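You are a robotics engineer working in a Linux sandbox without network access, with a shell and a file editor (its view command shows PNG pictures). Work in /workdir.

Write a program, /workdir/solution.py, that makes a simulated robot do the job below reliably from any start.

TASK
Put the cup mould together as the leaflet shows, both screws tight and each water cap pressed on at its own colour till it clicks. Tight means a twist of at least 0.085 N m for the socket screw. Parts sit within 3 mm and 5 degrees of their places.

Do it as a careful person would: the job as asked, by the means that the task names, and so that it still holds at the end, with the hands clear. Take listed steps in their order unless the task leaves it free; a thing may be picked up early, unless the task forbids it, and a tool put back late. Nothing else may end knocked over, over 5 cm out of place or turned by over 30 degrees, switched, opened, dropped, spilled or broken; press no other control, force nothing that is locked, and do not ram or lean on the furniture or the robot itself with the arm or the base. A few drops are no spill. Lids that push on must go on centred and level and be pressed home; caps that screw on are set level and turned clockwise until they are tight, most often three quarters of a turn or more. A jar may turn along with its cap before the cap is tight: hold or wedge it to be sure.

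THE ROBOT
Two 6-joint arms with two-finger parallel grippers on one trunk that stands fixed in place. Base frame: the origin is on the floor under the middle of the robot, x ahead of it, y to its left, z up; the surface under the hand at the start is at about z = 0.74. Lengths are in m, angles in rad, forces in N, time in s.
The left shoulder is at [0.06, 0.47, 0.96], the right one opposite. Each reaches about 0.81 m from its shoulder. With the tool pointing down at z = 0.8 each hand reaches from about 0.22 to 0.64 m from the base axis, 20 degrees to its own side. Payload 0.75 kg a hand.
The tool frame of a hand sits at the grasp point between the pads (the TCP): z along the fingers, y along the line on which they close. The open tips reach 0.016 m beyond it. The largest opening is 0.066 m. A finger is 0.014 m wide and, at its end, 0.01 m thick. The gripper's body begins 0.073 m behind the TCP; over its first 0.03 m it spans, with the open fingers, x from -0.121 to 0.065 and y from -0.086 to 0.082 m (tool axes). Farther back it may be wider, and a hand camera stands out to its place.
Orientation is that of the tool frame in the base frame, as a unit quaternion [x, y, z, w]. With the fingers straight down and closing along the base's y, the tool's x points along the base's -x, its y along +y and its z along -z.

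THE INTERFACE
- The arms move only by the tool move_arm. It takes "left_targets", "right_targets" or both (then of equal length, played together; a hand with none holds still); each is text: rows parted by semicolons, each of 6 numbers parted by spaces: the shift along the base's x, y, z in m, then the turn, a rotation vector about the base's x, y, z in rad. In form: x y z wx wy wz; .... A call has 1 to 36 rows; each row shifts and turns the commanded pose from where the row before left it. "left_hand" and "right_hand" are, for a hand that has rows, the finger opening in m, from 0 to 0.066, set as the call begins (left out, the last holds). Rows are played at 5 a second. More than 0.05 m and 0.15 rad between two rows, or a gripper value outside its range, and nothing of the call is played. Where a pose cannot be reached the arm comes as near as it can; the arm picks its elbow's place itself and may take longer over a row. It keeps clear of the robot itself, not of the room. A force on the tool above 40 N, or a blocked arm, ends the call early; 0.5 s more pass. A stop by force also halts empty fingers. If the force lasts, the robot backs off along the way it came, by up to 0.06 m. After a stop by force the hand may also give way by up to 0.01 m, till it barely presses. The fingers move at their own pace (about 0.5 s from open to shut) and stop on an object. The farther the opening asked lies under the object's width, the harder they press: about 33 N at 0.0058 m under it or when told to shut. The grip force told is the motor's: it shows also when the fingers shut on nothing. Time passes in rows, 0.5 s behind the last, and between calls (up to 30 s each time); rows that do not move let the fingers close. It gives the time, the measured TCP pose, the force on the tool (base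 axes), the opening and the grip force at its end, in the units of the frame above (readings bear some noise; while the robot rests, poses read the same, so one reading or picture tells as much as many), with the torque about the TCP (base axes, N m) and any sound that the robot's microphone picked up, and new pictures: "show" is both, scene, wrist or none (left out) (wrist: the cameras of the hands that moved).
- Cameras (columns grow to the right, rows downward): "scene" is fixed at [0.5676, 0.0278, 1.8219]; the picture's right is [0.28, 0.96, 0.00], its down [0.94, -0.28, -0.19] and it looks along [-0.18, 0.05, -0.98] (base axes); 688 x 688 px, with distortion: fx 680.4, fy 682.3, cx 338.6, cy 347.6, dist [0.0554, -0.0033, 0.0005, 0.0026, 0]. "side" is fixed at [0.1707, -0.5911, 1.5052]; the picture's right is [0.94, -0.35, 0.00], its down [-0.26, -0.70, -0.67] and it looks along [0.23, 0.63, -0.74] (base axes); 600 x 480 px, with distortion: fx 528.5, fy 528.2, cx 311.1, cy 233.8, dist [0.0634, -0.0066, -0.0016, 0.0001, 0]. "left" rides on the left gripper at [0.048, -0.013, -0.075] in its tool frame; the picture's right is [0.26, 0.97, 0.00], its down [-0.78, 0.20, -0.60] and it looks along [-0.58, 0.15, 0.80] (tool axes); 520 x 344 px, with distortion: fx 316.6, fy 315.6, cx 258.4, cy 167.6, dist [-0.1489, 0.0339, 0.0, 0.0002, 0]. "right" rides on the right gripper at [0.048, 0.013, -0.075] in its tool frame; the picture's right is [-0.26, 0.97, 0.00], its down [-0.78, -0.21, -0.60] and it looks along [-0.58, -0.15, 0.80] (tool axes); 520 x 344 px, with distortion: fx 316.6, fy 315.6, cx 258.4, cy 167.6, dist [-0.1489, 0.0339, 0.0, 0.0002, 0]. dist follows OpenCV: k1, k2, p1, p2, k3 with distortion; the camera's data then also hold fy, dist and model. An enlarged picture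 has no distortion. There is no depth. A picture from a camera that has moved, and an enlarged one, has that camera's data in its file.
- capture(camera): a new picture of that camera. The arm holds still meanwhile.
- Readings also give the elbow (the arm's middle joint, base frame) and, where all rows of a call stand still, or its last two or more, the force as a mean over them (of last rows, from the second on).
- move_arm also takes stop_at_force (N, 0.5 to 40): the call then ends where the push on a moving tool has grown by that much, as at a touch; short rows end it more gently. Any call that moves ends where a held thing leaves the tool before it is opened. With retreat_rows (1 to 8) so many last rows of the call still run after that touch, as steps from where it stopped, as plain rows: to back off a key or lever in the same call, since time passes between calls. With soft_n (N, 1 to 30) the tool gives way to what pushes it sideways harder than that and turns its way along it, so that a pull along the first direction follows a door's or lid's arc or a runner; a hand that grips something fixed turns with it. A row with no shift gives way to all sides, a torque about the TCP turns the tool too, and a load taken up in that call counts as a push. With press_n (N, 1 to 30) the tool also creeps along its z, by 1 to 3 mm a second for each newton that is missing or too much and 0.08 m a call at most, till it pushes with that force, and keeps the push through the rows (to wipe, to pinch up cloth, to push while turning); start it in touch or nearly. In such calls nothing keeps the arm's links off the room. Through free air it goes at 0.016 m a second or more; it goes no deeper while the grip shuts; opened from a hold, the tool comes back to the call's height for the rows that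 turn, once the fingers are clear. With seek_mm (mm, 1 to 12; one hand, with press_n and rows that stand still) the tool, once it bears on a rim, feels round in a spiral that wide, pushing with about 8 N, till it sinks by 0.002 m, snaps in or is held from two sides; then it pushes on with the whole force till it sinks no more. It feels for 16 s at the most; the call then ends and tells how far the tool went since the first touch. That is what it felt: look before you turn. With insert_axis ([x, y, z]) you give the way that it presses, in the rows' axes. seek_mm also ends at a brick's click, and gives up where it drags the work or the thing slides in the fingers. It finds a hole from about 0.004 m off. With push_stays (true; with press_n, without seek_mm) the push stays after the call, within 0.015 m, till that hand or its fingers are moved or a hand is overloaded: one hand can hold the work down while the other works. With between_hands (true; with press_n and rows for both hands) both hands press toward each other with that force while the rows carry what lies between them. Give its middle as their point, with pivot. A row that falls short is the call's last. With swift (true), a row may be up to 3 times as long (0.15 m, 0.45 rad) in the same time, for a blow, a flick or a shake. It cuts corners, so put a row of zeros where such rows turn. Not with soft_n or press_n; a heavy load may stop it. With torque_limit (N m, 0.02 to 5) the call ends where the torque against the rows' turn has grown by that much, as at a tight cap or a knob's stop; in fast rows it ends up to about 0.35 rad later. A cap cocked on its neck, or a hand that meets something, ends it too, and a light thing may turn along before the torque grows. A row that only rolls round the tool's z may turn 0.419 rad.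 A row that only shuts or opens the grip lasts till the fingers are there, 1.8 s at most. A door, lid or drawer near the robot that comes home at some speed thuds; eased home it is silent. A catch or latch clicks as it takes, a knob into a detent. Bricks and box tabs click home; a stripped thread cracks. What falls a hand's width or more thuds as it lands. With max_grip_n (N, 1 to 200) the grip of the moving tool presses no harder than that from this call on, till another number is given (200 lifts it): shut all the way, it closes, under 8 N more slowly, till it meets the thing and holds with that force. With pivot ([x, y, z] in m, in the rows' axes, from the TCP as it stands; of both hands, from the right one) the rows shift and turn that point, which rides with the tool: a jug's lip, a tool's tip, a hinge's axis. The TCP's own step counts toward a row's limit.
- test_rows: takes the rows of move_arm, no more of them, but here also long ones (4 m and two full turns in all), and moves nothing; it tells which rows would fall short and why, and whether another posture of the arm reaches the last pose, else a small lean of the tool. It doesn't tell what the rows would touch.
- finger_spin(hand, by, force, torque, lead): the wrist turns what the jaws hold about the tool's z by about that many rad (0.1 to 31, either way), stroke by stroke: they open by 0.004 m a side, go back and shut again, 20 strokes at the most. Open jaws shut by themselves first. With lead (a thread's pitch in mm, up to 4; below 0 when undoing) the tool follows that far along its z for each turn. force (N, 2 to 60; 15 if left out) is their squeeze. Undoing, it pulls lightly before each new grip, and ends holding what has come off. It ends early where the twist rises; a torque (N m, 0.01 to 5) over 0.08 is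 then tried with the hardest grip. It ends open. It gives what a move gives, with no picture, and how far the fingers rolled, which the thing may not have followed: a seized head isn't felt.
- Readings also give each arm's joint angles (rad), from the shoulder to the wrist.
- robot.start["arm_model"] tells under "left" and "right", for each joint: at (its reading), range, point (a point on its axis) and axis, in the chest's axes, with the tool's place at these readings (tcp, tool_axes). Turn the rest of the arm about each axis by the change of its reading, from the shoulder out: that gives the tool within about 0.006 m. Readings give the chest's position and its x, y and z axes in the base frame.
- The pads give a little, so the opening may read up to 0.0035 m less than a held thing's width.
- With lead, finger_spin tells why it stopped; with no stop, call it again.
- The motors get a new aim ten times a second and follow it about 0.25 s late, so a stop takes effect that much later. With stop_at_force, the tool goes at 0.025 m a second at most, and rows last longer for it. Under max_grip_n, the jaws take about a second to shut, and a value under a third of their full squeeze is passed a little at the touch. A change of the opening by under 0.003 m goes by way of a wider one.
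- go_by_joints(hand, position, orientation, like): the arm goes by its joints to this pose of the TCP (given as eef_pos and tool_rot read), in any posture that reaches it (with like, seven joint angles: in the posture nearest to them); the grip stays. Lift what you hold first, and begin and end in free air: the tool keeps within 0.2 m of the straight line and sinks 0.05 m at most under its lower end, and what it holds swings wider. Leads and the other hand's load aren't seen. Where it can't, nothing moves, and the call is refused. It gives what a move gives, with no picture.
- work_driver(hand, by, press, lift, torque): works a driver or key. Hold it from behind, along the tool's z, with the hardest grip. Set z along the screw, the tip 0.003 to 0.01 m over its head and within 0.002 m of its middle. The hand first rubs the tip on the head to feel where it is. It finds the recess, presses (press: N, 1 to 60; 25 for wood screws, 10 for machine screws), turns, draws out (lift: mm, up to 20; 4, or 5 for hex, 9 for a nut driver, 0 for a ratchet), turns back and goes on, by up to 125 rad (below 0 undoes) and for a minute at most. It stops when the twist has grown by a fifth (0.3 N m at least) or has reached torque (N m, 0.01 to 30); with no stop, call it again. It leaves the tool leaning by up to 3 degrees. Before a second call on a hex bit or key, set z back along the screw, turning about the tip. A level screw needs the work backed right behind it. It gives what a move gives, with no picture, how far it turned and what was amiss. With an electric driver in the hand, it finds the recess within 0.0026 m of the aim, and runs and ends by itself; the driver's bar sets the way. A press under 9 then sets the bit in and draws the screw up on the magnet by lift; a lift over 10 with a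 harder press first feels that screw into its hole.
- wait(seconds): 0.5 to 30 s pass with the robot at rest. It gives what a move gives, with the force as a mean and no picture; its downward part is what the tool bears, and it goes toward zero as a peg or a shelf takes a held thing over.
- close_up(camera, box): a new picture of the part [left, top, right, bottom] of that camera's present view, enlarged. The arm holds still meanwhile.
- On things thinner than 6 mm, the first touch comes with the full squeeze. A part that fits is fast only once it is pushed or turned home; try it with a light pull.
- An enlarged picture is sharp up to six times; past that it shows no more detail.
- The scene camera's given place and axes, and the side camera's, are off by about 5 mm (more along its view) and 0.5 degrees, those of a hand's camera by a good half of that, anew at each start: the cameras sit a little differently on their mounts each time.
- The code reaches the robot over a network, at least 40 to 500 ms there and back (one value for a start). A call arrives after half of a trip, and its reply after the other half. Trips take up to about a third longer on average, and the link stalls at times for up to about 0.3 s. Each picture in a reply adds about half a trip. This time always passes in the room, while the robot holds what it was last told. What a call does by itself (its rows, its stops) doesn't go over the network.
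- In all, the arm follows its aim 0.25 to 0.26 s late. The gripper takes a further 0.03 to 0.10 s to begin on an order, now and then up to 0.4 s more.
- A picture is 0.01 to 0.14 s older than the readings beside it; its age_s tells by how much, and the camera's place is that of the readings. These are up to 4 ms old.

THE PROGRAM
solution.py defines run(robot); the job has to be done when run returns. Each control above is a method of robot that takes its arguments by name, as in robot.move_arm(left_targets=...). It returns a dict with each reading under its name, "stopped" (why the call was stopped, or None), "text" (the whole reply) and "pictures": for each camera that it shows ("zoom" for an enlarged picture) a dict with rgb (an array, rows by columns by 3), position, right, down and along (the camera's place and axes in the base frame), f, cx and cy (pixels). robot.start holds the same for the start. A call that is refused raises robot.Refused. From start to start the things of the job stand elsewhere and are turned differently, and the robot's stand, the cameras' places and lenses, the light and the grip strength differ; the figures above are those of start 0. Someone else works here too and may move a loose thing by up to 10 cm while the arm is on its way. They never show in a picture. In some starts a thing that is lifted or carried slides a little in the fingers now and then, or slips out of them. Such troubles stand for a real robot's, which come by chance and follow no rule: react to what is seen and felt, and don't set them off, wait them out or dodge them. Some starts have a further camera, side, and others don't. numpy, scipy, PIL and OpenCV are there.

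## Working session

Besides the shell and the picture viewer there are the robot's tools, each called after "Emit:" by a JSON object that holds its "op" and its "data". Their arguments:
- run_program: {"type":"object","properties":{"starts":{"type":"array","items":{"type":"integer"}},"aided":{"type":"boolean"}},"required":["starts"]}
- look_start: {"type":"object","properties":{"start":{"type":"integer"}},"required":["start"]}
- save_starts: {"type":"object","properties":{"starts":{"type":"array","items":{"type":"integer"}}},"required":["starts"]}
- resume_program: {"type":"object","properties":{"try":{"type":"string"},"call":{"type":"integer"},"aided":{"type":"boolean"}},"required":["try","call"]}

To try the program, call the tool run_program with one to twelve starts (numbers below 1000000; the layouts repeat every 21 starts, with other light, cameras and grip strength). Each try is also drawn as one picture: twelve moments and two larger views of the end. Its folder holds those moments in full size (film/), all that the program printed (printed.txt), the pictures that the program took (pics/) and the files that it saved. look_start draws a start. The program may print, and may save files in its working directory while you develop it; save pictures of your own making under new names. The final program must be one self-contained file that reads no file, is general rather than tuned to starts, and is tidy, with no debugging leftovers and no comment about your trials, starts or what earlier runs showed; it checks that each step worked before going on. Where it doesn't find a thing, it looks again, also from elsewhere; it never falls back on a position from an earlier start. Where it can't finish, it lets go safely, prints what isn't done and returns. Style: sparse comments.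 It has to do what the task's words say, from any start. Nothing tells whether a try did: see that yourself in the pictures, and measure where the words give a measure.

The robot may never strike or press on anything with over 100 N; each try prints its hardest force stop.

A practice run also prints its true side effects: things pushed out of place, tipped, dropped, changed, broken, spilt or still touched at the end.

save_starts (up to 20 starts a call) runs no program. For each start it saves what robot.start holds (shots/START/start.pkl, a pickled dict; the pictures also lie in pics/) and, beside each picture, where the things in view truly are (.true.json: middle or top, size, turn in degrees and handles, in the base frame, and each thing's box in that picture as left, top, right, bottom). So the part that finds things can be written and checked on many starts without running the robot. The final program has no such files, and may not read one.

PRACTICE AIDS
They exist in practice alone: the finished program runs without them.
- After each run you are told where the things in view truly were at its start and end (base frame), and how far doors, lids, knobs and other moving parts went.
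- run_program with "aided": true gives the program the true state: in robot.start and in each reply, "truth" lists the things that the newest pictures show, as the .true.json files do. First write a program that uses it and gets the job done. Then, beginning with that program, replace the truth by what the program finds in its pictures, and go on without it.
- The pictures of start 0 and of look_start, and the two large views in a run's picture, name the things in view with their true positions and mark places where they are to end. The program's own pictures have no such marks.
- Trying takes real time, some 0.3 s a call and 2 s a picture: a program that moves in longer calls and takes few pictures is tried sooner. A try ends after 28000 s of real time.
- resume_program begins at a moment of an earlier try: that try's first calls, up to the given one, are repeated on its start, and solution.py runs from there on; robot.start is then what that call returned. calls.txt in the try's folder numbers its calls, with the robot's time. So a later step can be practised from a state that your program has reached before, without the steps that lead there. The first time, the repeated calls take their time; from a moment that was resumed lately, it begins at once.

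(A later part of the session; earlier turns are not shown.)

```bash
cd /workdir && dev/L 018_start2 | tail -62 | cut -c1-260
```

```text
[318 p92 674s 789r] in hand 0.85 [ 3.68 0.07 -2.61] [ -0.07 -13.83 0.05]
[318 p92 674s 789r] locate 307 0.78 [-0.4 0.5 -0.4 0.1 1.4 -0.1] 2.7
[318 p92 674s 789r] sits [-2.51 -2.71 23.28 0.93 -3.95 -0.27]
[319 p92 676s 792r] down [-8.87 -2.75 16.39 1.34 -2.06 -0.27] [11.2, -17.2, 1.1]
[320 p92 679s 794r] down [-9.28 -2.19 11.81 1.46 -1.91 -0.28] [6.7, -11.1, 0.1]
[321 p92 681s 796r] down [-9.05 -2.28 10.32 1.43 -1.94 -0.38] [1.9, -2.1, 0.1]
[322 p92 682s 797r] TEXT left hand out of reach, approached as far as the arm can: row 1 (row 1: joint 2 at its end (1 is at the shoulder); short by 0.01 m and 0.017 rad)
[322 p92 682s 797r] pressed 9 [-9.05 -2.28 10.32 1.43 -1.94 -0.38] [1.7, -2.2, 0.0]
[323 p93 682s 799r] wide 0.49 0.77 [ -0. -6.6 -0.4 -22.9 -1. 4.6]
[323 p93 682s 799r] in hand 0.77 [10.44 0.09 -1.57] [ -0.03 -15.14 0.36]
[323 p93 682s 799r] locate 480 0.75 [ 0.1 0.1 0.5 -1.2 -0. 0.2] 2.3
[323 p93 682s 799r] sits [-2.29 -2.18 10.41 1.5 -3.3 -0.09]
[324 p93 685s 802r] down [-27.41 -1.4 13.03 -0.89 1.57 1.22] [8.3, -8.1, 0.1]
[325 p93 688s 808r] pressed 12 [-27.68 -1.54 12.81 -0.77 1.39 1.44] [10.6, -15.2, 8.8]
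[326 p94 688s 809r] TROUBLE the stripper has slipped from the fingers
[330 p95 698s 817r] locate 1112 0.79 [ 0.6 0.4 -0.7 -1.8 -0.7 -0.4] 3.8
[330 p95 698s 817r] still there runner 0.86 0.36 [0.1 0.1]
[330 p95 698s 817r] still there red cap 0.64 0.73 [-0.2 -0.9]
[330 p95 698s 817r] still there blue cap 0.7 1.0 [-0.2 -0.7]
[330 p95 698s 817r] looking for ['stripper']
[330 p95 698s 819r] missing ['stripper']
[332 p96 705s 823r] locate 772 0.84 [ 0.4 0.6 -0.4 2.2 0.6 -0.4] 3.8
[332 p96 705s 824r] still there insert 0.59 0.68 [-0. -0.5]
[332 p96 705s 824r] still there red cap 0.73 1.0 [ 0.3 -0.8]
[332 p96 705s 824r] still there bush 0.0 0.0 [0. 0.]
[332 p96 705s 824r] still there blue cap 0.7 1.0 [ 0.2 -0.4]
[332 p96 705s 824r] looking for ['stripper']
[332 p96 705s 825r] missing ['stripper']
[334 p97 714s 832r] locate 1061 0.79 [-0.3 0.2 0.1 -2.3 -0.6 0.1] 3.7
[334 p97 714s 832r] still there red cap 0.62 1.0 [ 0. -0.3]
[334 p97 714s 832r] still there blue cap 0.79 0.22 [-0.2 -0.4]
[334 p97 714s 832r] looking for ['stripper']
[334 p97 714s 833r] missing ['stripper']
[342 p104 724s 849r] still there runner 0.81 0.86 [-0. 0.]
[342 p104 724s 850r] still there cavity 0.79 1.0 [-0. 0.]
[342 p104 724s 850r] still there insert 0.84 1.0 [-0. 0.]
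[342 p104 724s 851r] still there insert 0.83 1.0 [0. 0.]
[342 p104 724s 851r] still there collar 0.81 1.0 [-0. -0.]
[342 p104 724s 851r] still there red cap 0.75 1.0 [ 0. -0.]
[342 p104 724s 851r] still there bush 0.7 1.0 [-0. -0.]
[342 p104 724s 851r] still there blue cap 0.69 1.0 [-0. 0.]
[342 p104 724s 851r] still there screw 0.74 1.0 [-0. -0.]
[342 p104 724s 851r] still there screw 0.73 1.0 [0. 0.]
[342 p104 724s 851r] looking for ['stripper']
[342 p104 724s 853r] missing ['stripper']
[343 p104 736s 859r] TEXT stopped in row 33 (right hand): the arm was blocked (arm near the robot's body); the commanded pose is now the measured one
[343 p104 736s 859r] TROUBLE the right arm was stopped: stopped in row 33 (right hand): the arm was blocked (arm near the robot's body); the commanded pose is now the measured one
Traceback (most recent call last):
 File "solution.py", line 2079, in run
 job.work()
 ~~~~~~~~^^
 File "solution.py", line 2008, in work
 self.assemble()
 ~~~~~~~~~~~~~^^
 File "solution.py", line 1985, in assemble
 self.recover()
 ~~~~~~~~~~~~^^
 File "solution.py", line 1964, in recover
 self.world.things.remove(self.wanted)
 ~~~~~~~~~~~~~~~~~~~~~~~~^^^^^^^^^^^^^
ValueError: list.remove(x): x not in list
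[344 p104 737s 860r] NOTE end
```

```bash
cd /workdir && cat src/world.py src/parts.py
```

```text
PLATES = ("stripper", "cavity", "runner")
COUNT = {"stripper": 1, "cavity": 1, "runner": 1, "pillar": 2, "collar": 1, "ring": 2, "insert": 2, "core": 2,
         "red cap": 1, "blue cap": 1, "bush": 1, "screw": 2}
HALF_TURN = pose(rz(np.pi))
RACK_BEHIND = pose(p=(0, 0.137, 0))


class Thing:
    def __init__(self, kind, T):
        self.kind, self.T, self.solids = kind, T, SHAPES[kind]
        self.loose = kind in COUNT
        self.placed, self.turned = False, 0.0

    @property
    def body(self):
        return self.solids, self.T

    @property
    def middle(self):
        return apply(self.T, (self.solids[0].lo + self.solids[0].hi) / 2)


def gap(P, bodies, far=0.05):
    """How far each of the points lies from the nearest body, up to far."""
    out = np.full(P.shape[:-1], far)
    for solids, T in bodies:
        local = apply(inv(T), P)
        for s in solids:
            near = ((local > s.lo - far) & (local < s.hi + far)).all(-1)
            if near.any():
                out[near] = np.minimum(out[near], s.gap(local[near]))
    return out


def pose_of(view, bodies):
    """The share of the bodies' edges that shows, and the first body's pose, when they are fitted as one."""
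    T = bodies[0][1]
    D, share, _ = align(view, bodies, [], T[:3, 3], [0.01] * 5 + [0.03], (10, 8, 6, 4, 3, 2, 2))
    return share, D @ T


def colour_fits(kind, warm, red):
    if kind == "red cap":
        return red > 0.2 and red > 0.72 * warm
    if kind == "blue cap":
        return warm < -0.12
    if kind == "stripper":
        return warm < -0.04
    if kind in ("core", "collar"):
        return warm > 0.1 and red < 0.72 * warm
    return -0.08 < warm < (0.45 if kind == "ring" else 0.2)


class World:
    """What stands where. Its frame is the base frame, but for the scene camera's error along the table."""

    def __init__(self, robot):
        self.robot = robot
        self.things = []
        self.corrections = {}

    def bodies(self, *but):
        return [t.body for t in self.things if t not in but]

    def one(self, kind):
        return next(t for t in self.things if t.kind == kind)

    def missing(self):
        return [k for k, n in COUNT.items() if sum(t.kind == k for t in self.things) < n]

    def picture(self, camera, box=None, white=None):
        if box is None:
            view = View(self.robot.capture(camera=camera)["pictures"][camera])
        else:
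            view = View(self.robot.close_up(camera=camera, box=[int(b) for b in box])["pictures"]["zoom"])
        view.T = self.corrections.get(camera, np.eye(4)) @ view.T
        view.white = table_colour(view) if white is None else white
        return view

    def enlarge(self, camera, whole, uv, size):
        size = min(int(size), whole.w)
        extent = np.array([size, size * whole.h // whole.w])
        corner = np.clip(uv - extent / 2, 0, (whole.w, whole.h) - extent).astype(int)
        return self.picture(camera, [*corner, *(corner + extent)], whole.white)

    def mould_view(self, camera, whole, base):
        points = np.vstack([apply(base @ pose(p=(0, y, z)), SHAPES["base"][1].skin) for y, z in ((0, 0.06), (0.09, 0))])
        uv = whole.project(points)
        size = (np.ptp(uv, axis=0) * (1, whole.w / whole.h)).max()
        return self.enlarge(camera, whole, (uv.min(0) + uv.max(0)) / 2, size + 16)

    def tiles(self, camera, whole):
        """Enlarged pictures that cover the table."""
        uv = plan_view(whole, 0.02, 0.02)[0][2:-2, 3:-3].reshape(-1, 2)
        uv = uv[whole.within(uv)]
        size = int(whole.w * 0.00062 / pixel_size(whole, self.one("base").middle))
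        extent = np.array([size, size * whole.h // whole.w])
        counts = np.maximum(np.ceil((np.ptp(uv, axis=0) - 30) / (extent - 30)), 1).astype(int)
        us, vs = (np.linspace(a, b, n) for a, b, n in zip(uv.min(0) + extent / 2, uv.max(0) - extent / 2, counts))
        return [self.enlarge(camera, whole, np.array([u, v]), size) for u in us for v in vs
                if (np.abs(uv - (u, v)) < extent / 2 - 15).all(1).sum() > 6]

    def find_fixtures(self, camera):
        whole = self.picture(camera)
        for guess in flat_search(whole, SHAPES["base"][0], 3):
            view = self.mould_view(camera, whole, guess)
            share, seen = max((pose_of(view, [(SHAPES["base"], guess @ turn)]) for turn in (np.eye(4), HALF_TURN)),
                              key=first)
            if share > 0.55:
                break
        else:
            raise Trouble("the mould's base is not in sight")
        both = pose_of(view, [(SHAPES["base"], seen), (SHAPES["rack"], seen @ RACK_BEHIND)])
        if both[0] > 0.85 * share:
            seen = both[1]
        eye = view.T[:3, 3]
        place = eye + (seen[:3, 3] - eye) * (TABLE - eye[2]) / (seen[2, 3] - eye[2])
        base = pose(rz(np.arctan2(seen[1, 0], seen[0, 0])), place)
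        self.corrections[camera] = base @ inv(seen)
        for v in (whole, view):
            v.T = self.corrections[camera] @ v.T
        warm = tint(view, view.project(apply(base, [[(s * (NIPPLE[0] + 10) * MM, NIPPLE[1] * MM, 0.012) for s in (1, -1)]])))[0]
        self.red_side = 1 if warm[0, 0] > warm[0, 1] else -1
        self.things = [Thing("base", base), Thing("leaflet", find_leaflet(whole, base))]
        tiles = self.tiles(camera, whole)
        for kind, guesses in (("rack", [base @ RACK_BEHIND, *flat_search(whole, SHAPES["rack"][0], 2)]),
                              ("key", [find_key(whole)])):
            fits = [self.try_fit(tiles, kind, T @ turn) for T in guesses for turn in (np.eye(4), HALF_TURN)]
            self.things.append(Thing(kind, max(fits, key=first)[1]))
        return whole, tiles

    def try_fit(self, views, kind, T, others=()):
        """A score for such a thing near T, and the pose in which it fits best."""
        thing, others = Thing(kind, T), [*self.bodies(), *others]
        view = clearest(views, thing.middle)
        thing.T = slide(view, thing.solids, T, others)
        return self.score(view, thing, others), thing.T

    def score(self, view, thing, others):
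        score, sight, colour = match(view, thing.solids, thing.T, others)
        if thing.loose and not colour_fits(thing.kind, *colour):
            return 0.0
        return score * min(1.0, 0.5 + sight)

    def has_room(self, kind, T):
        if kind == "pillar" and np.linalg.norm(self.rack_holes() - T[:3, 3], axis=1).min() < 0.003:
            return all(np.linalg.norm(t.T[:3, 3] - T[:3, 3]) > 0.01 for t in self.things if t.kind == kind)
        return gap(apply(T, SHAPES[kind][0].skin), self.bodies()).min() > -0.0025

    def rack_holes(self):
        rack = self.one("rack")
        return apply(rack.T, [(x, y, 0.004) for x, y, d in rack.solids[0].holes if d > 0.012])

    def accept(self, views, guesses, least, others=()):
        """Takes in the best of the guesses, (kind, pose) pairs, for the things that are missing."""
        fits = [(*self.try_fit(views, kind, T, others), kind) for kind, T in guesses]
        for score, T, kind in sorted(fits, key=lambda f: -f[0]):
            if score > least and kind in self.missing() and self.has_room(kind, T):
                thing = Thing(kind, T)
                if self.score(clearest(views, thing.middle), thing, [*self.bodies(), *others]) > least:
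                    self.things.append(thing)

    def strange_spots(self, views, others):
        """Places on the table near which a picture shows edges that no known thing explains."""
        spots = np.array([(x, y, TABLE) for x in np.arange(*AREA[:, 0], 0.04) for y in np.arange(*AREA[:, 1], 0.04)])
        strange = {}
        for view in views:
            known = np.zeros((view.h, view.w), np.uint8)
            for solids, T in [*self.bodies(), *others]:
                for s in solids:
                    P = apply(inv(view.T) @ T, s.skin)
                    uv = view.pixels(P[(P[:, 2] > 0.01) & (np.hypot(P[:, 0], P[:, 1]) < 1.4 * P[:, 2])])
                    if len(uv) > 2:
                        cv2.fillConvexPoly(known, cv2.convexHull(uv.astype(np.int32)), 1)
            edges = (view.ridges(2).max(0) > 0.45) & (cv2.dilate(known, np.ones((9, 9))) == 0)
            strange[view] = cv2.distanceTransform((~edges).astype(np.uint8), cv2.DIST_L2, 3)
        for spot in spots:
            view = clearest(views, spot + 0.01 * UP)
            uv, reach = view.project(spot + 0.01 * UP), 0.036 / pixel_size(view, spot)
            if view.within(uv, -reach / 2) and view.sample(uv[None, None], strange[view])[0, 0] < reach:
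                yield spot

    def guesses(self, views, kind, poses, count):
        found = [cell_search(clearest(views, T[:3, 3] + 0.015 * UP), SHAPES[kind], T, 0.02) for T in poses]
        out = []
        for score, T in sorted(found, key=lambda f: -f[0]):
            if score > 0.4 and len(out) < count and self.has_room(kind, T):
                if all(np.abs(T - U).max() > 0.004 for _, U in out):
                    out.append((kind, T))
        return out

    def find_parts(self, whole, views, others=(), least=0.55):
        """Looks for the parts that are missing, standing on the table, in the rack or on the mould's base."""
        plates = [k for k in self.missing() if k in PLATES]
        self.accept(views, [(k, T) for k in plates for T in flat_search(whole, SHAPES[k][0], 4)], least, others)
        if "pillar" in self.missing():
            self.accept(views, [("pillar", pose(p=p)) for p in self.rack_holes()], least, others)
        ledge = apply(self.one("base").T, grid((X, 0.12, 0.04), (Y, 0.04, 0.04)) + 0.012 * UP)
        for on_table in (True, False):
            kinds = [k for k in self.missing() if k not in PLATES]
            spots = list(self.strange_spots(views, others)) if on_table and kinds else ledge
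            for group in ([k for k in kinds if k != "screw"], [k for k in kinds if k == "screw"]):
                poses = [pose(p=p) for p in spots]
                self.accept(views, [g for k in group for g in self.guesses(views, k, poses, 6)], least, others)

    def revise(self, whole, views, others=()):
        """Forgets the loose parts that do not show where they should, and looks for those that are missing."""
        for thing in [t for t in self.things if t.loose and not t.placed]:
            view, rest = clearest(views, thing.middle), [*self.bodies(thing), *others]
            if view.within(view.project(thing.middle), 10) and pixel_size(view, thing.middle) < 0.0013:
                T = slide(view, thing.solids, thing.T, rest)
                score, sight, _ = match(view, thing.solids, T, rest)
                log("   still there", thing.kind, round(score, 2), round(sight, 2), ((T - thing.T)[:2, 3] * 1e3).round(1))  #D
                if sight > 0.75 and score < 0.25:
                    self.things.remove(thing)
                elif sight > 0.75 and score > 0.6 and np.linalg.norm((T - thing.T)[:3, 3]) > 0.003:
                    thing.T = T
        if self.missing():
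            log("   looking for", self.missing())  #D
            self.find_parts(whole, views, others)
            log("   missing", self.missing())  #D

    def look_again(self, camera):
        whole = self.picture(camera)
        self.revise(whole, self.tiles(camera, whole))

    def look_with_hand(self, view, own_fingers):
        view.white = table_colour(view, [own_fingers, *self.bodies()])
        self.revise(view, [view], [own_fingers])
SCREW_HOLE = (57, 17)
NIPPLE = (112, -36)
MASS = {"stripper": 0.15, "cavity": 0.4, "runner": 0.25}
SHEET = [(-210, 0, 10), (210, 0, 10), (210, 145, 267), (-210, 145, 267)]
SHAPES = {
    "core": [Turned(solid((10.8, 0), (12, 1.2), (12, 20), (15, 20), (15, 30), (14, 30), (10.8, 52), (9, 54)))],
    "ring": [Turned([(16.5, 0), (17.9, 0), (19, 1.1), (19, 8.9), (17.9, 10), (16.5, 10), (15.4, 8.9), (15.4, 1.1),
                     (16.5, 0)])],
    "pillar": [Turned(solid((4.5, 0), (6, 1.5), (6, 68), (4.5, 70)))],
    "insert": [Turned(solid((17.7, 0), (19, 1.3), (19, 27.3), (18.5, 27.8), (9, 27.8), (9, 38), (7.5, 40)))],
    "screw": [Turned(solid((2.3, 0), (3, 0.7), (3, 18), (5, 18), (5, 23.5), (4.5, 24)), [(2.8, 24)])],
    "bush": [Turned(solid((4.9, 0), (6, 1.1), (6, 13.5), (12, 13.5), (12, 24.3), (10.8, 25.5)), [(2.9, 25.5)])],
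    "collar": [Turned([(13.6, 0), (22.8, 0), (24, 1.2), (24, 10.8), (22.8, 12), (13.6, 12), (12.4, 10.8), (12.4, 1.2),
                       (13.6, 0)])],
    **dict.fromkeys(("red cap", "blue cap"), [Turned(solid((10.9, 0), (10.9, 17.5), (9.5, 17.5), (9.5, 23.6), (6.5, 27)))]),
    "stripper": [slab(170, 52, 0, 10, pair(72, 0, 13.5) + pair(30, 0, 39.6))],
    "cavity": [slab(170, 52, 0, 28, pair(72, 0, 12.9) + pair(30, 0, 38.4) + pair(*SCREW_HOLE, 5.8))],
    "runner": [slab(170, 52, 0, 14, pair(72, 0, 12.8) + pair(30, 0, 19.3) + pair(*SCREW_HOLE, 6.7) + [(0, 0, 12.4)])],
    "base": [slab(180, 64, 12, 32, pair(72, 0, 12.4) + pair(30, 0, 24.4), foot=False),
             bevelled(269.6, 115.8, 0, 12.15, 1.1, [(s * NIPPLE[0], NIPPLE[1], 33.9) for s in (1, -1)]),
             *[Turned(solid((4.45, 12), (4.45, 27), (3.4, 28)), at=(s * NIPPLE[0], NIPPLE[1], 0)) for s in (1, -1)],
             *[Turned(solid((4.55, 13.9), (2, 14)), at=(s * x, y, 0)) for s in (1, -1)
               for x, y in ((120, 44), (60, -47))]],
    "rack": [slab(230, 28, 2.5, 26, [(-100, 0, 13.8), (-55, 0, 13.8), (-10, 0, 13.6), (35, 0, 7.2), (75, 0, 7.2)],
                  foot=False), slab(254, 28, 0, 2.5, foot=False)],
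    "key": [bevelled(80, 16, 98, 116, 2), slab(32, 32, 3, 45), slab(56, 32, 0, 3, marks=pair(21.4, 0, 7), foot=False),
            Turned(solid((2.7, 45), (2.7, 98)))],
    "leaflet": [Hull(SHEET + [(x, 150, 0) for x, _, _ in SHEET[:2]] + [(x, -4, 0) for x, _, _ in SHEET[:2]],
                     sides(SHEET))],
}


def fingers(opening, margin=0.0):
    """Both fingers in the tool frame; with a margin they only serve to hide things."""
    out = []
    for s in (1, -1):
        def rim(x0, x1, y0, y1, z):
            corners = ((x1 + margin, y0 - margin), (x0 - margin, y0 - margin), (x0 - margin, y1 + margin),
                       (x1 + margin, y1 + margin))
            return [np.array((x, s * (opening / MM / 2 + y), z)) for x, y in corners]
        tip, mid = rim(-0.9, 9.1, 0, 1.3, 15.3 + margin), rim(-19, 19.6, 4.7, 24.7, -38)
        lines = [(a, a + (b - a) * k) for a, b, k in zip(tip, mid, (0.8, 1, 0.1, 0.6))] + [tip[:2]]
        out.append(Hull(tip + mid, lines))
        if margin:
            out.append(Hull(mid + rim(-25, 26, 5.5, 24, -44) + rim(-28, 29, 6, 24, -50) + rim(-28, 29, 6, 24, -58)
                            + rim(-22, 22, 6, 26, -75)))
    return out
```

```bash
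cd /workdir && dev/L 018_start2 | grep -n "" | sed -n '/stripper left/,/TROUBLE/p' | cut -c1-230 | head -70; cat src/kin.py
```

```text
245:[225 p67 500s 581r] stripper left 22.0 [array([2.257, 4.079, 0.066, 0.055, 0.038, 0. ]), array([ 5.006, -1.57 , 0.066, 0.055, 0.06 , 0. ])] [0.2873 0.1926 0.74 ] [ 0.4174 -0.0653 0.772 ] True
246:[229 p68 518s 593r] locate 336 0.86 [-0.8 -0.1 0.7 1.6 3.5 0.8] 4.1
247:[229 p68 518s 593r] seen stripper 0.77 [ 0.8 0.6 -0. ]
248:[231 p69 520s 596r] locate 342 0.84 [ 0.4 0.4 0.7 1.7 2.4 -0.8] 3.8
249:[231 p69 520s 596r] seen stripper 0.75 [-0.1 0.2 -0. ]
250:[233 p69 524s 600r] at grasp 1 [-0.7 -1. -0.5 -0.5 3.4 -0.2]
251:[234 p69 526s 601r] gripped 0.0515 25.2 [ 0.1 -1.5 -0.6 -2.7 -0.2 0.9]
252:[235 p69 531s 606r] lifted 0.0515 [0.8, -1.1, -5.4]
253:[236 p70 531s 607r] in hand 0.84 [ 1.12 0.14 -0.84] [-0.01 0.17 -0.11]
254:[238 p71 536s 611r] in hand 0.87 [ 1.13 0.16 -0.92] [-0.01 0.25 -0.11]
255:[238 p71 536s 612r] locate 251 0.83 [-0.6 -0.8 0.9 -0.6 -0.9 2.7] 3.1
256:[240 p72 538s 615r] in hand 0.88 [ 1.12 0.16 -0.92] [-0.02 0.24 -0.11]
257:[240 p72 538s 615r] locate 213 0.86 [-0.7 -0.5 0. 1.1 -0.2 0. ] 2.1
258:[240 p72 538s 615r] hover [-0.75 0.32 53.64 -0.14 0.19 0.19]
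259:[244 p72 544s 619r] ready [-0.54 0.09 54.04 -0.36 0.1 -0. ]
260:[245 p72 546s 621r] touch [ 0.51 1.76 50.15 0.19 -0.33 -0.01] [2.2, -2.4, -0.3]
261:[246 p72 550s 624r] rubbed [-1.18 -1.31 42.46 -0.2 0.39 -0.16] [-2.8, 2.8, 0.3]
262:[247 p73 550s 626r] in hand 0.81 [ 0.61 0.22 -0.66] [-0.01 2.9 -0.27]
263:[247 p73 550s 626r] locate 210 0.87 [ 0.4 0.2 -0.3 0.2 2.1 -0.5] 2.8
264:[247 p73 550s 626r] now at [-1.82 -0.92 42.41 -0.28 3.07 -0.34]
265:[248 p73 552s 628r] down [ 0.58 0. 29.68 -0.03 0.29 0.01] [9.7, -13.1, -5.0]
266:[249 p73 554s 631r] down [ 1.7 0.86 22.93 0.28 -0.6 -0.09] [-0.7, 0.6, 0.3]
267:[250 p73 556s 633r] down [ 1.09 0.41 15.75 0.16 -0.6 0.17] [-0.9, 3.1, 2.0]
268:[251 p73 558s 635r] down [ 2.88 1.16 11.08 0.57 -0.7 -0.07] [-2.2, 4.3, 2.1]
269:[252 p73 560s 636r] down [ 2.94 1.35 8.48 0.46 -1.06 -0.05] [0.1, 1.4, 7.7]
270:[253 p73 561s 638r] pressed 6 [ 2.63 1.63 7.99 0.45 -1.11 -0.08] [-1.8, 3.0, 11.3]
271:[254 p74 561s 640r] in hand 0.77 [ 0.48 0.18 -0.32] [-0. 3.56 -0.14]
272:[254 p74 561s 640r] locate 404 0.75 [-0. 0.6 0.7 -3.6 -0.1 -1.8] 3.3
273:[254 p74 561s 640r] sits [ 1.93 1.54 9.07 0.46 -0.61 -0.02]
274:[255 p74 563s 642r] down [ 2.52 1.24 9.33 0.43 -0.78 -0.14] [0.6, 2.0, 13.1]
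275:[256 p74 567s 646r] pressed 9 [ 2.18 1.38 8.97 0.67 -0.74 -0.04] [-4.9, 5.0, 13.2]
276:[257 p75 567s 648r] in hand 0.77 [ 0.44 0.18 -0.23] [ 0.04 3.91 -0.12]
277:[257 p75 567s 648r] locate 408 0.73 [ 0.2 0.1 -0. -0.4 -1.6 -1.4] 1.7
278:[257 p75 567s 648r] sits [ 2.01 1.58 9.04 0.78 -0.4 -0.07]
279:[258 p75 569s 652r] down [ 2.15 1.37 8.78 0.42 -0.79 -0.17] [-4.5, 7.8, 8.1]
280:[259 p75 573s 658r] pressed 12 [ 2.29 2.52 9.83 0.39 -0.92 -0.12] [-1.8, 4.8, 18.8]
281:[260 p76 573s 659r] in hand 0.79 [ 0.35 0.15 -0.08] [ 0.04 4.23 -0.09]
282:[260 p76 573s 659r] locate 382 0.75 [-0.8 0. -1. 0.5 0.8 -0.3] 1.9
283:[260 p76 573s 659r] sits [ 2.12 1.65 8.97 0.33 -0.56 -0.11]
284:[261 p76 575s 662r] down [ 2.27 0.62 8.21 0.36 -0.44 -0.19] [-4.2, 7.2, 10.3]
285:[262 p76 579s 668r] pressed 15 [ 2.01 1.47 8.24 0.35 -0.64 -0.08] [-0.1, 2.1, 16.7]
286:[263 p77 579s 670r] in hand 0.8 [0.27 0.16 0.05] [ 0.02 4.44 -0.09]
287:[263 p77 579s 670r] locate 408 0.77 [ 0.1 -0.1 0.6 -1.1 0.1 -0.3] 1.9
288:[263 p77 579s 670r] sits [ 2.05 1.59 8.93 0.33 -0.48 -0.09]
289:[265 p78 583s 676r] in hand 0.91 [ 0.47 0.11 -0.03] [-0.03 4.33 -0.11]
290:[265 p78 583s 677r] locate 232 0.81 [ 0.1 -0.4 -0.6 1.1 0.3 1.7] 2.0
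291:[265 p78 583s 677r] hover [ 1.48 0.47 52.28 0.07 -0.46 -0.05]
292:[269 p78 589s 683r] ready [ 1.42 1.04 56.44 0.34 -0.54 -0.14]
293:[270 p78 591s 684r] touch [ 0.52 1.61 52.98 0.33 -0.36 0.38] [0.4, -0.9, 1.2]
294:[271 p78 594s 689r] rubbed [-2.36 -1.23 43.23 -0.53 1.02 0.45] [-1.7, 2.4, 1.7]
295:[272 p79 594s 691r] wide 0.25 0.92 [ 0. 0.1 -0.9 -118.7 0.5 2.2]
296:[272 p79 594s 691r] in hand 0.92 [ 1.03 0.12 -0.97] [-0.12 -2.47 -0.04]
297:[272 p79 594s 691r] locate 198 0.84 [ 0.9 0.3 -0.3 0.8 1.3 1.6] 2.6
298:[272 p79 594s 691r] now at [-2.01 -0.43 41.94 -0.62 -5.75 0.6 ]
299:[274 p80 598s 696r] in hand 0.89 [ 1.27 0.12 -0.99] [-0.17 -2.55 -0.03]
300:[274 p80 598s 696r] locate 219 0.85 [-0.2 -0.4 0.8 0.6 -0.4 0.3] 2.6
301:[274 p80 598s 696r] hover [ 0.63 1.23 57.42 0.24 -0.18 0.36]
302:[278 p80 604s 702r] ready [ 1.08 1.34 57.61 0.2 -0.02 -0.08]
303:[279 p80 606s 705r] touch [ 1.51 1.14 54.81 0.17 -0.19 -0.03] [6.5, -8.8, -1.9]
304:[280 p80 610s 710r] rubbed [-3.84 -4.52 48.77 -1.01 1.1 0.45] [2.6, -5.4, -3.2]
305:[281 p81 610s 711r] in hand 0.9 [ 1.46 0.1 -0.99] [-0.16 -2.73 0.01]
306:[281 p81 610s 711r] locate 186 0.85 [ 0.1 0.3 -0.2 -1.8 2.3 1.3] 2.5
307:[281 p81 610s 711r] now at [-3.85 -4.51 48.6 -1.08 0.86 0.54]
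308:[283 p82 612s 714r] in hand 0.89 [ 1.47 0.09 -0.97] [-0.18 -2.72 0.01]
309:[283 p82 612s 714r] locate 211 0.87 [-0.8 -0. -0.6 1.6 -0.7 -1.6] 1.9
310:[283 p82 612s 714r] hover [-1.28 0.13 53.26 -0.27 0.44 0.06]
311:[286 p82 616s 720r] ready [-0.14 -0.06 52.8 -0.23 0.05 -0.07]
312:[287 p82 618s 722r] touch [-1.11 -0.35 48.55 -0.17 0.09 -0.01] [6.5, -7.9, -4.3]
313:[288 p82 622s 726r] rubbed [-2.36 0.45 47.59 -0.04 0.41 0.33] [0.8, -0.1, -2.1]
314:[289 p83 622s 727r] in hand 0.88 [ 1.47 0.08 -0.96] [-0.16 -2.72 0.02]

UP = np.array([0.0, 0.0, 1.0])
SHOULDER = {"left": np.array([0.06, 0.47, 0.96]), "right": np.array([0.06, -0.47, 0.96])}
JOINT_SIGN = {"left": np.array([-1, 1, 1, -1, 1, -1]), "right": np.ones(6)}
ELBOW = np.array([0.05955, 0.0, 0.3])
FOREARM, HAND = 0.3, 0.1997


def first(pair):
    return pair[0]


def rot(v):
    return Rotation.from_rotvec(np.asarray(v, float)).as_matrix()


def rotvec(R):
    return Rotation.from_matrix(R).as_rotvec()


def rz(a):
    c, s = np.cos(a), np.sin(a)
    return np.array([[c, -s, 0], [s, c, 0], [0, 0, 1.0]])


def ry(a):
    c, s = np.cos(a), np.sin(a)
    return np.array([[c, 0, s], [0, 1.0, 0], [-s, 0, c]])


def pose(R=np.eye(3), p=(0, 0, 0)):
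    T = np.eye(4)
    T[:3, :3], T[:3, 3] = R, p
    return T


def inv(T):
    return pose(T[:3, :3].T, -T[:3, :3].T @ T[:3, 3])


def apply(T, X):
    return np.asarray(X) @ T[:3, :3].T + T[:3, 3]


def apply_each(poses, X):
    return X @ np.swapaxes(poses[..., :3, :3], -1, -2) + poses[..., None, :3, 3]


def wrap(a):
    return (a + np.pi) % (2 * np.pi) - np.pi


def chain(side, q):
    """Tool pose, and a point on and the direction of each joint axis."""
    p, R = SHOULDER[side], np.eye(3)
    points, axes = [], []
    links = (None, ELBOW, FOREARM * UP, None, None, HAND * UP)
    for j, link in enumerate(links):
        pitch = j in (1, 2, 4)
        points.append(p)
        axes.append(R[:, 1 if pitch else 2])
        R = R @ (ry if pitch else rz)(q[j])
        if link is not None:
            p = p + R @ link
    return pose(R, p), np.array(points), np.array(axes)


def fk(side, q):
    return chain(side, q)[0]


def jacobian(side, q):
    T, points, axes = chain(side, q)
    return np.vstack([np.cross(axes, T[:3, 3] - points).T, axes.T])


def wrist(side, T):
    return T[..., :3, 3] - HAND * T[..., :3, 2] - SHOULDER[side]


def ik(side, T):
    """The joint angles for a pose, or for each in an array of poses."""
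    x, y, z = np.moveaxis(wrist(side, T), -1, 0)
    upper, bend = np.linalg.norm(ELBOW), np.arctan2(ELBOW[0], ELBOW[2])
    e = np.arccos(np.clip((x * x + y * y + z * z - upper ** 2 - FOREARM ** 2) / (2 * upper * FOREARM), -1, 1))
    q0 = np.arctan2(y, x)
    q1 = np.arctan2(np.hypot(x, y), z) - np.arctan2(FOREARM * np.sin(e), upper + FOREARM * np.cos(e)) - bend
    q2 = e + bend
    c0, s0, c, s = np.cos(q0), np.sin(q0), np.cos(q1 + q2), np.sin(q1 + q2)
    forearm = np.array([(c0 * c, s0 * c, -s), (-s0, c0, 0 * c), (c0 * s, s0 * s, c)])
    M = np.einsum("ij...,...jk->ik...", forearm, T[..., :3, :3])
    return np.stack([q0, q1, q2, np.arctan2(M[1, 2], M[0, 2]), np.arccos(np.clip(M[2, 2], -1, 1)),
                     np.arctan2(M[2, 1], -M[2, 0])], -1)


def tool_rot(heading, lean=0.0):
    """Fingers down, the hand camera looking toward heading, the fingers leaning out that way."""
    return rz(heading) @ ry(np.pi - lean)
```

```bash
cd /workdir && cat src/shapes.py src/vision.py
```

```text
MM = 0.001
TABLE = 0.74


def circle(r, z, step, centre=(0, 0)):
    a = np.linspace(0, 2 * np.pi, max(12, int(2 * np.pi * r / step)), endpoint=False)
    c, s = np.cos(a), np.sin(a)
    return np.c_[centre[0] + r * c, centre[1] + r * s, z + 0 * a, -s, c, 0 * a]


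def segment(a, b, step):
    a, b = np.asarray(a, float), np.asarray(b, float)
    length = np.linalg.norm(b - a)
    n = max(1, int(length / step))
    t = (np.arange(n) + 0.5)[:, None] / n
    return np.c_[a + t * (b - a), np.tile((b - a) / length, (n, 1))]


class Turned:
    """A body of revolution: its profile as (radius, height) in mm, and circles drawn on it."""

    def __init__(self, profile, marks=(), at=(0, 0, 0)):
        self.profile = np.array(profile, float) * MM
        self.marks = np.array(marks, float).reshape(-1, 2) * MM
        self.at = np.array(at, float) * MM
        r, z = self.profile[:, 0].max(), self.profile[:, 1]
        self.lo, self.hi = self.at + [-r, -r, z.min()], self.at + [r, r, z.max()]
        a, b = self.profile[:-1], self.profile[1:]
        rims = np.vstack([np.linspace(p, q, 1 + int(abs(q[1] - p[1]) / 0.004), endpoint=False) for p, q in zip(a, b)])
        self.skin = np.vstack([circle(r, z, 0.006)[:, :3] for r, z in rims]) + self.at
        d = (b - a) / np.linalg.norm(b - a, axis=1)[:, None]
        inward = 0.12 * MM * np.c_[-d[:, 1], d[:, 0]]
        self.walls = a + inward + 0.12 * MM * d, b + inward - 0.12 * MM * d

    def curves(self, eye, step):
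        eye = eye - self.at
        rims = np.vstack([self.profile[:-1], self.marks])
        out = [circle(r, z, step) for r, z in rims if r > 0]
        rho, phi = np.hypot(eye[0], eye[1]), np.arctan2(eye[1], eye[0])
        for (r0, z0), (r1, z1) in zip(self.profile[:-1], self.profile[1:]):
            if z1 - z0 < 2.5 * MM:
                continue
            c = (r0 + (r1 - r0) * (eye[2] - z0) / (z1 - z0)) / (rho + 1e-9)
            for a in (phi + np.arccos(c), phi - np.arccos(c)) if abs(c) < 1 else ():
                u = np.array([np.cos(a), np.sin(a), 0])
                out.append(segment(r0 * u + z0 * UP, r1 * u + z1 * UP, step))
        return [c + np.r_[self.at, 0, 0, 0] for c in out]

    def gap(self, P):
        """About how far the points lie outside it, hollows and undercuts counted as filled."""
        P = P - self.at
        r, z = np.hypot(P[:, 0], P[:, 1]), P[:, 2]
        steps = self.profile[self.profile[:, 0] > 0]
        return np.maximum(np.maximum(r - steps[:, :1], z - steps[:, 1:]).min(0), steps[0, 1] - z)

    def hides(self, P, eye):
        P, D = P - self.at, eye - P
        a, b = self.walls
        dz = np.where(np.abs(D[:, 2:]) < 1e-9, 1e-9, D[:, 2:])
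        t0, t1 = (a[:, 1] - P[:, 2:]) / dz, (b[:, 1] - a[:, 1]) / dz
        x0, y0 = P[:, :1] + t0 * D[:, :1], P[:, 1:2] + t0 * D[:, 1:2]
        x1, y1, dr = t1 * D[:, :1], t1 * D[:, 1:2], b[:, 0] - a[:, 0]
        A = x1 * x1 + y1 * y1 - dr * dr + 1e-18
        B = x0 * x1 + y0 * y1 - a[:, 0] * dr
        disc = B * B - A * (x0 * x0 + y0 * y0 - a[:, 0] ** 2)
        hit = np.zeros(len(P), bool)
        for sign in (1, -1):
            s = (-B + sign * np.sqrt(np.abs(disc))) / A
            t = t0 + s * t1
            hit |= ((disc > 0) & (s >= 0) & (s <= 1) & (t > 0) & (t < 1)).any(1)
        return hit


class Hull:
    """A convex body given by its corners in mm, with the edges that show and upright holes (x, y, diameter)."""

    def __init__(self, corners, lines=(), holes=(), marks=(), rounded=False):
        corners = np.array(corners, float) * MM
        self.planes = np.unique(ConvexHull(corners).equations.round(9), axis=0)
        self.lo, self.hi = corners.min(0), corners.max(0)
        self.skin = np.vstack([segment(a, b, 0.006)[:, :3] for a, b in combinations(corners[:8], 2)])
        self.lines = np.array(lines, float).reshape(-1, 2, 3) * MM
        self.holes = np.array(holes, float).reshape(-1, 3) * MM
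        self.marks = np.array(marks, float).reshape(-1, 3) * MM
        self.rounded = rounded

    def curves(self, eye, step):
        lines = self.lines
        if self.rounded:
            faces = np.abs(lines.mean(1) @ self.planes[:, :3].T + self.planes[:, 3]) < 1e-7
            front = self.planes @ np.r_[eye, 1] > 0
            lines = lines[(faces & front).any(1) & (faces & ~front).any(1)]
        out = [segment(a, b, step) for a, b in lines]
        return out + [circle(d / 2, self.hi[2], step, (x, y)) for x, y, d in np.vstack([self.holes, self.marks])]

    def gap(self, P):
        return (self.planes[:, :3] @ P.T + self.planes[:, 3:]).max(0)

    def hides(self, P, eye):
        D = eye - P
        depth, rate = P @ self.planes[:, :3].T + self.planes[:, 3] + 0.15 * MM, D @ self.planes[:, :3].T
        t = -depth / np.where(np.abs(rate) < 1e-12, 1e-12, rate)
        t0 = np.maximum(np.where(rate < 0, t, 0).max(1), 0)
        t1 = np.minimum(np.where(rate >= 0, t, 1).min(1), 1)
        hit = t0 < t1
        A, B = (P + t0[:, None] * D)[:, :2], (P + t1[:, None] * D)[:, :2]
        for x, y, d in self.holes:
            hit &= np.maximum(np.hypot(*(A - (x, y)).T), np.hypot(*(B - (x, y)).T)) > d / 2 + 0.15 * MM
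        return hit


def frame(length, width, z, at=(0, 0)):
    return [(at[0] + sx * length / 2, at[1] + sy * width / 2, z) for sx, sy in ((1, 1), (-1, 1), (-1, -1), (1, -1))]


def sides(corners):
    return [(corners[i - 1], corners[i]) for i in range(4)]


def slab(length, width, z0, z1, holes=(), marks=(), at=(0, 0), foot=True):
    top, bottom = frame(length, width, z1, at), frame(length, width, z0, at)
    return Hull(top + bottom, sides(top) + (sides(bottom) + list(zip(top, bottom)) if foot else []), holes, marks)


def bevelled(length, width, z0, z1, bevel, marks=()):
    """A slab with rounded edges, which show only where they bound it."""
    rims = [frame(length - 2 * b, width - 2 * b, z)
            for b, z in ((bevel, z0), (0, z0 + bevel), (0, z1 - bevel), (bevel, z1))]
    return Hull(sum(rims, []), sum(map(sides, rims), []), (), marks, rounded=True)


def pair(x, y, d):
    return [(x, y, d), (-x, -y, d)]


def solid(*profile):
    return [(0, profile[0][1]), *profile, (0, profile[-1][1])]
class View:
    """A picture with its lens; T is the camera's pose in the base frame."""

    def __init__(self, picture):
        self.rgb = picture["rgb"]
        self.h, self.w = self.rgb.shape[:2]
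        self.light = cv2.GaussianBlur(self.rgb.astype(np.float32) ** 2 / 256, (0, 0), 0.6)
        self.img = np.sqrt(np.sqrt(self.light) + 0.5) * 64
        self.f = np.array([picture["f"], picture.get("fy", picture["f"])])
        self.c = np.array([picture["cx"], picture["cy"]])
        self.dist = picture.get("dist", np.zeros(5))
        axes = np.c_[picture["right"], picture["down"], picture["along"]]
        self.T = pose(Rotation.from_matrix(axes).as_matrix(), picture["position"])
        self.cache = {}
        self.white = np.ones(3)

    def pixels(self, X):
        """Pixels of points given in the camera's own frame."""
        xy = X[..., :2] / np.maximum(X[..., 2:], 1e-4)
        x, y = xy[..., :1], xy[..., 1:]
        r2 = np.minimum(x * x + y * y, 2.0)
        k1, k2, p1, p2 = self.dist[:4]
        shear = np.concatenate([2 * p1 * x * y + p2 * (r2 + 2 * x * x), p1 * (r2 + 2 * y * y) + 2 * p2 * x * y], -1)
        return (xy * (1 + k1 * r2 + k2 * r2 * r2) + shear) * self.f + self.c

    def project(self, X):
        return self.pixels(apply(inv(self.T), X))

    def within(self, uv, margin=3):
        return ((uv > margin) & (uv < (self.w - 1 - margin, self.h - 1 - margin))).all(-1)

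    def sample(self, uv, img=None):
        uv = uv.astype(np.float32)
        return cv2.remap(self.img if img is None else img, uv[..., 0], uv[..., 1], cv2.INTER_LINEAR,
                         borderMode=cv2.BORDER_REPLICATE)

    def ridges(self, slack):
        """Per edge direction, how clear an edge lies within about slack pixels."""
        if slack not in self.cache:
            self.cache[slack] = ridge_maps(self.img, slack)
        return self.cache[slack]


def ridge_maps(img, slack):
    gx, gy = cv2.Sobel(img, -1, 1, 0) / 8, cv2.Sobel(img, -1, 0, 1) / 8
    xx, xy, yy = (gx * gx).sum(2), (gx * gy).sum(2), (gy * gy).sum(2)
    disc = cv2.getStructuringElement(cv2.MORPH_ELLIPSE, (2 * (slack // 2) + 1,) * 2)
    maps = []
    for a in np.arange(8) * np.pi / 8:
        c, s = np.float32(np.cos(a)), np.float32(np.sin(a))
        across = np.maximum(xx * c * c + 2 * xy * c * s + yy * s * s, 0)
        g = np.maximum(np.sqrt(across) - 2 * np.sqrt(np.maximum(xx + yy - across, 0)) - 0.7, 0)
        maps.append(cv2.GaussianBlur(cv2.dilate(g / (g + 4), disc), (0, 0), 0.3 + 0.4 * slack))
    return np.array(maps)


def direction_bins(n):
    return np.round(np.arctan2(n[..., 1], n[..., 0]) * 8 / np.pi).astype(int) % 8


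def hidden(X, eye, bodies):
    """Which of the points X the bodies, (solids, pose) pairs, hide from the eye."""
    out = np.zeros(len(X), bool)
    D = eye - X
    for solids, T in bodies:
        back = inv(T)
        for s in solids:
            C = apply(T, (s.lo + s.hi) / 2) - X
            t = np.clip((C * D).sum(1) / (D * D).sum(1), 0, 1)
            near = ~out & (((C - t[:, None] * D) ** 2).sum(1) < ((s.hi - s.lo) ** 2).sum() / 4)
            if near.any():
                out[near] = s.hides(apply(back, X[near]), apply(back, eye))
    return out


def outline(view, solids, T, others=(), spacing=4.0, margin=3):
    """Points and directions, in the body's own frame, of the edges that the camera sees."""
    eye = view.T[:3, 3]
    own = apply(inv(T), eye)
    E = np.vstack([c for s in solids
                   for c in s.curves(own, spacing * np.linalg.norm(own - (s.lo + s.hi) / 2) / view.f[0])])
    X = apply(T, E[:, :3])
    seen = view.within(view.project(X), margin) & (apply(inv(view.T), X)[:, 2] > 0.01)
    seen[seen] = ~hidden(X[seen], eye, [(solids, T), *others])
    return E[seen]


def pixels_and_normals(view, E, T):
    C = inv(view.T) @ T
    uv = view.pixels(apply(C, E[:, :3]))
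    d = view.pixels(apply(C, E[:, :3] + 1e-4 * E[:, 3:])) - uv
    d /= np.linalg.norm(d, axis=1)[:, None] + 1e-12
    return uv, np.c_[-d[:, 1], d[:, 0]]


def nearest_edges(view, uv, n, reach):
    """Signed distance to the likeliest edge from each point, and how clear that edge is (0 to 1)."""
    s = np.arange(-2 * reach - 2, 2 * reach + 3) / 2
    line = uv[:, None] + s[None, :, None] * n[:, None]
    t = 1.5 * np.c_[n[:, 1], -n[:, 0]][:, None]
    left, middle, right = (view.sample(line + k * t, view.light) for k in (-1, 0, 1))
    mean = (left + middle + right) / 3
    across = np.linalg.norm(mean[:, 2:] - mean[:, :-2], axis=2)
    g = np.maximum(across - np.linalg.norm(right - left, axis=2)[:, 1:-1] / 3, 0)
    s, peak = s[2:-2], g[:, 1:-1]
    contrast = peak * 16 / (mean[:, 2:-2].mean(2) + 1) ** 0.75
    clear = contrast / (contrast + 8)
    merit = np.where((peak >= g[:, :-2]) & (peak > g[:, 2:]) & (contrast > 2), clear, 0)
    merit = merit * np.exp(-(s / (0.8 * reach)) ** 2)
    i, k = np.arange(len(uv)), merit.argmax(1)
    a, b, c = g[i, k], g[i, k + 1], g[i, k + 2]
    fine = np.clip(0.5 * (a - c) / np.minimum(a - 2 * b + c, -1e-6), -0.5, 0.5)
    return s[k] + fine / 2, np.where(merit[i, k] > 0, clear[i, k], 0)


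def shift_scores(view, E, T, shifts, slack):
    """How well the outline lies on edges for each of the shifts (base axes)."""
    bins = direction_bins(pixels_and_normals(view, E, T)[1])
    X, maps = apply(inv(view.T) @ T, E[:, :3]), view.ridges(slack)
    scores = []
    for part in np.array_split(shifts @ view.T[:3, :3], 1 + len(shifts) * len(E) // 300000):
        uv = view.pixels((X + part[:, None]).astype(np.float32))
        u, v = np.clip(uv + 0.5, 0, (view.w - 1, view.h - 1)).astype(int).transpose(2, 0, 1)
        scores.append((maps[bins, v, u] * view.within(uv, 0)).mean(1))
    return np.concatenate(scores)


def grid(*axes):
    """All combinations of offsets; each axis is (direction, half range, step)."""
    values = [np.arange(-int(half / step), int(half / step) + 1) * step for _, half, step in axes]
    return np.stack(np.meshgrid(*values), -1).reshape(-1, len(axes)) @ np.array([a[0] for a in axes])


def motion(x, pivot):
    R = rot(x[3:])
    return pose(R, pivot + x[:3] - R @ pivot)


def scene_outline(view, bodies, fixed, spacing):
    """The seen edges of all bodies, in the base frame."""
    out = [np.zeros((0, 6))]
    for i, (solids, T) in enumerate(bodies):
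        E = outline(view, solids, T, [*bodies[:i], *bodies[i + 1:], *fixed], spacing)
        out.append(np.c_[apply(T, E[:, :3]), E[:, 3:] @ T[:3, :3].T])
    return np.vstack(out)


def align(view, bodies, fixed, pivot, spread, reaches=(6, 4, 3, 2, 2), start=np.zeros(6), spacing=3.0):
    """Moves the bodies as one till their edges lie on the picture's.

    spread is the prior: six deviations (shift, turn about the pivot), or a matrix whose columns are
    the likely errors. Gives the motion, the share of edges found, and the motion's covariance."""
    B = np.diag(spread) if np.ndim(spread) == 1 else spread
    u = np.linalg.lstsq(B, start, rcond=None)[0]
    share, H, E = 0.0, np.eye(B.shape[1]), None
    for k, reach in enumerate(reaches):
        D = motion(B @ u, pivot)
        if E is None or k == len(reaches) - 2:
            E = scene_outline(view, [(s, D @ T) for s, T in bodies], fixed, spacing)
            E = np.c_[apply(inv(D), E[:, :3]), E[:, 3:] @ D[:3, :3]]
        if len(E) < 8:
            break
        uv, n = pixels_and_normals(view, E, D)
        d, w = nearest_edges(view, uv, n, reach)
        X, eps = apply(D, E[:, :3]), 1e-5
        slope = np.stack([((view.project(X + e * eps) - uv) * n).sum(1) / eps for e in np.eye(3)], 1)
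        J = np.c_[slope, np.cross(X - apply(D, pivot), slope)] @ B
        step = np.zeros_like(u)
        for _ in range(5):
            weight = w / (1 + ((d - J @ step) / (0.1 + reach / 4)) ** 2)
            H = (J.T * weight) @ J + np.eye(len(u))
            step = np.linalg.solve(H, J.T @ (weight * d) - u)
        u = u + step
        share = np.mean((w > 0.25) & (np.abs(d - J @ step) < 0.9))
    return motion(B @ u, pivot), share, B @ np.linalg.inv(H) @ B.T
```

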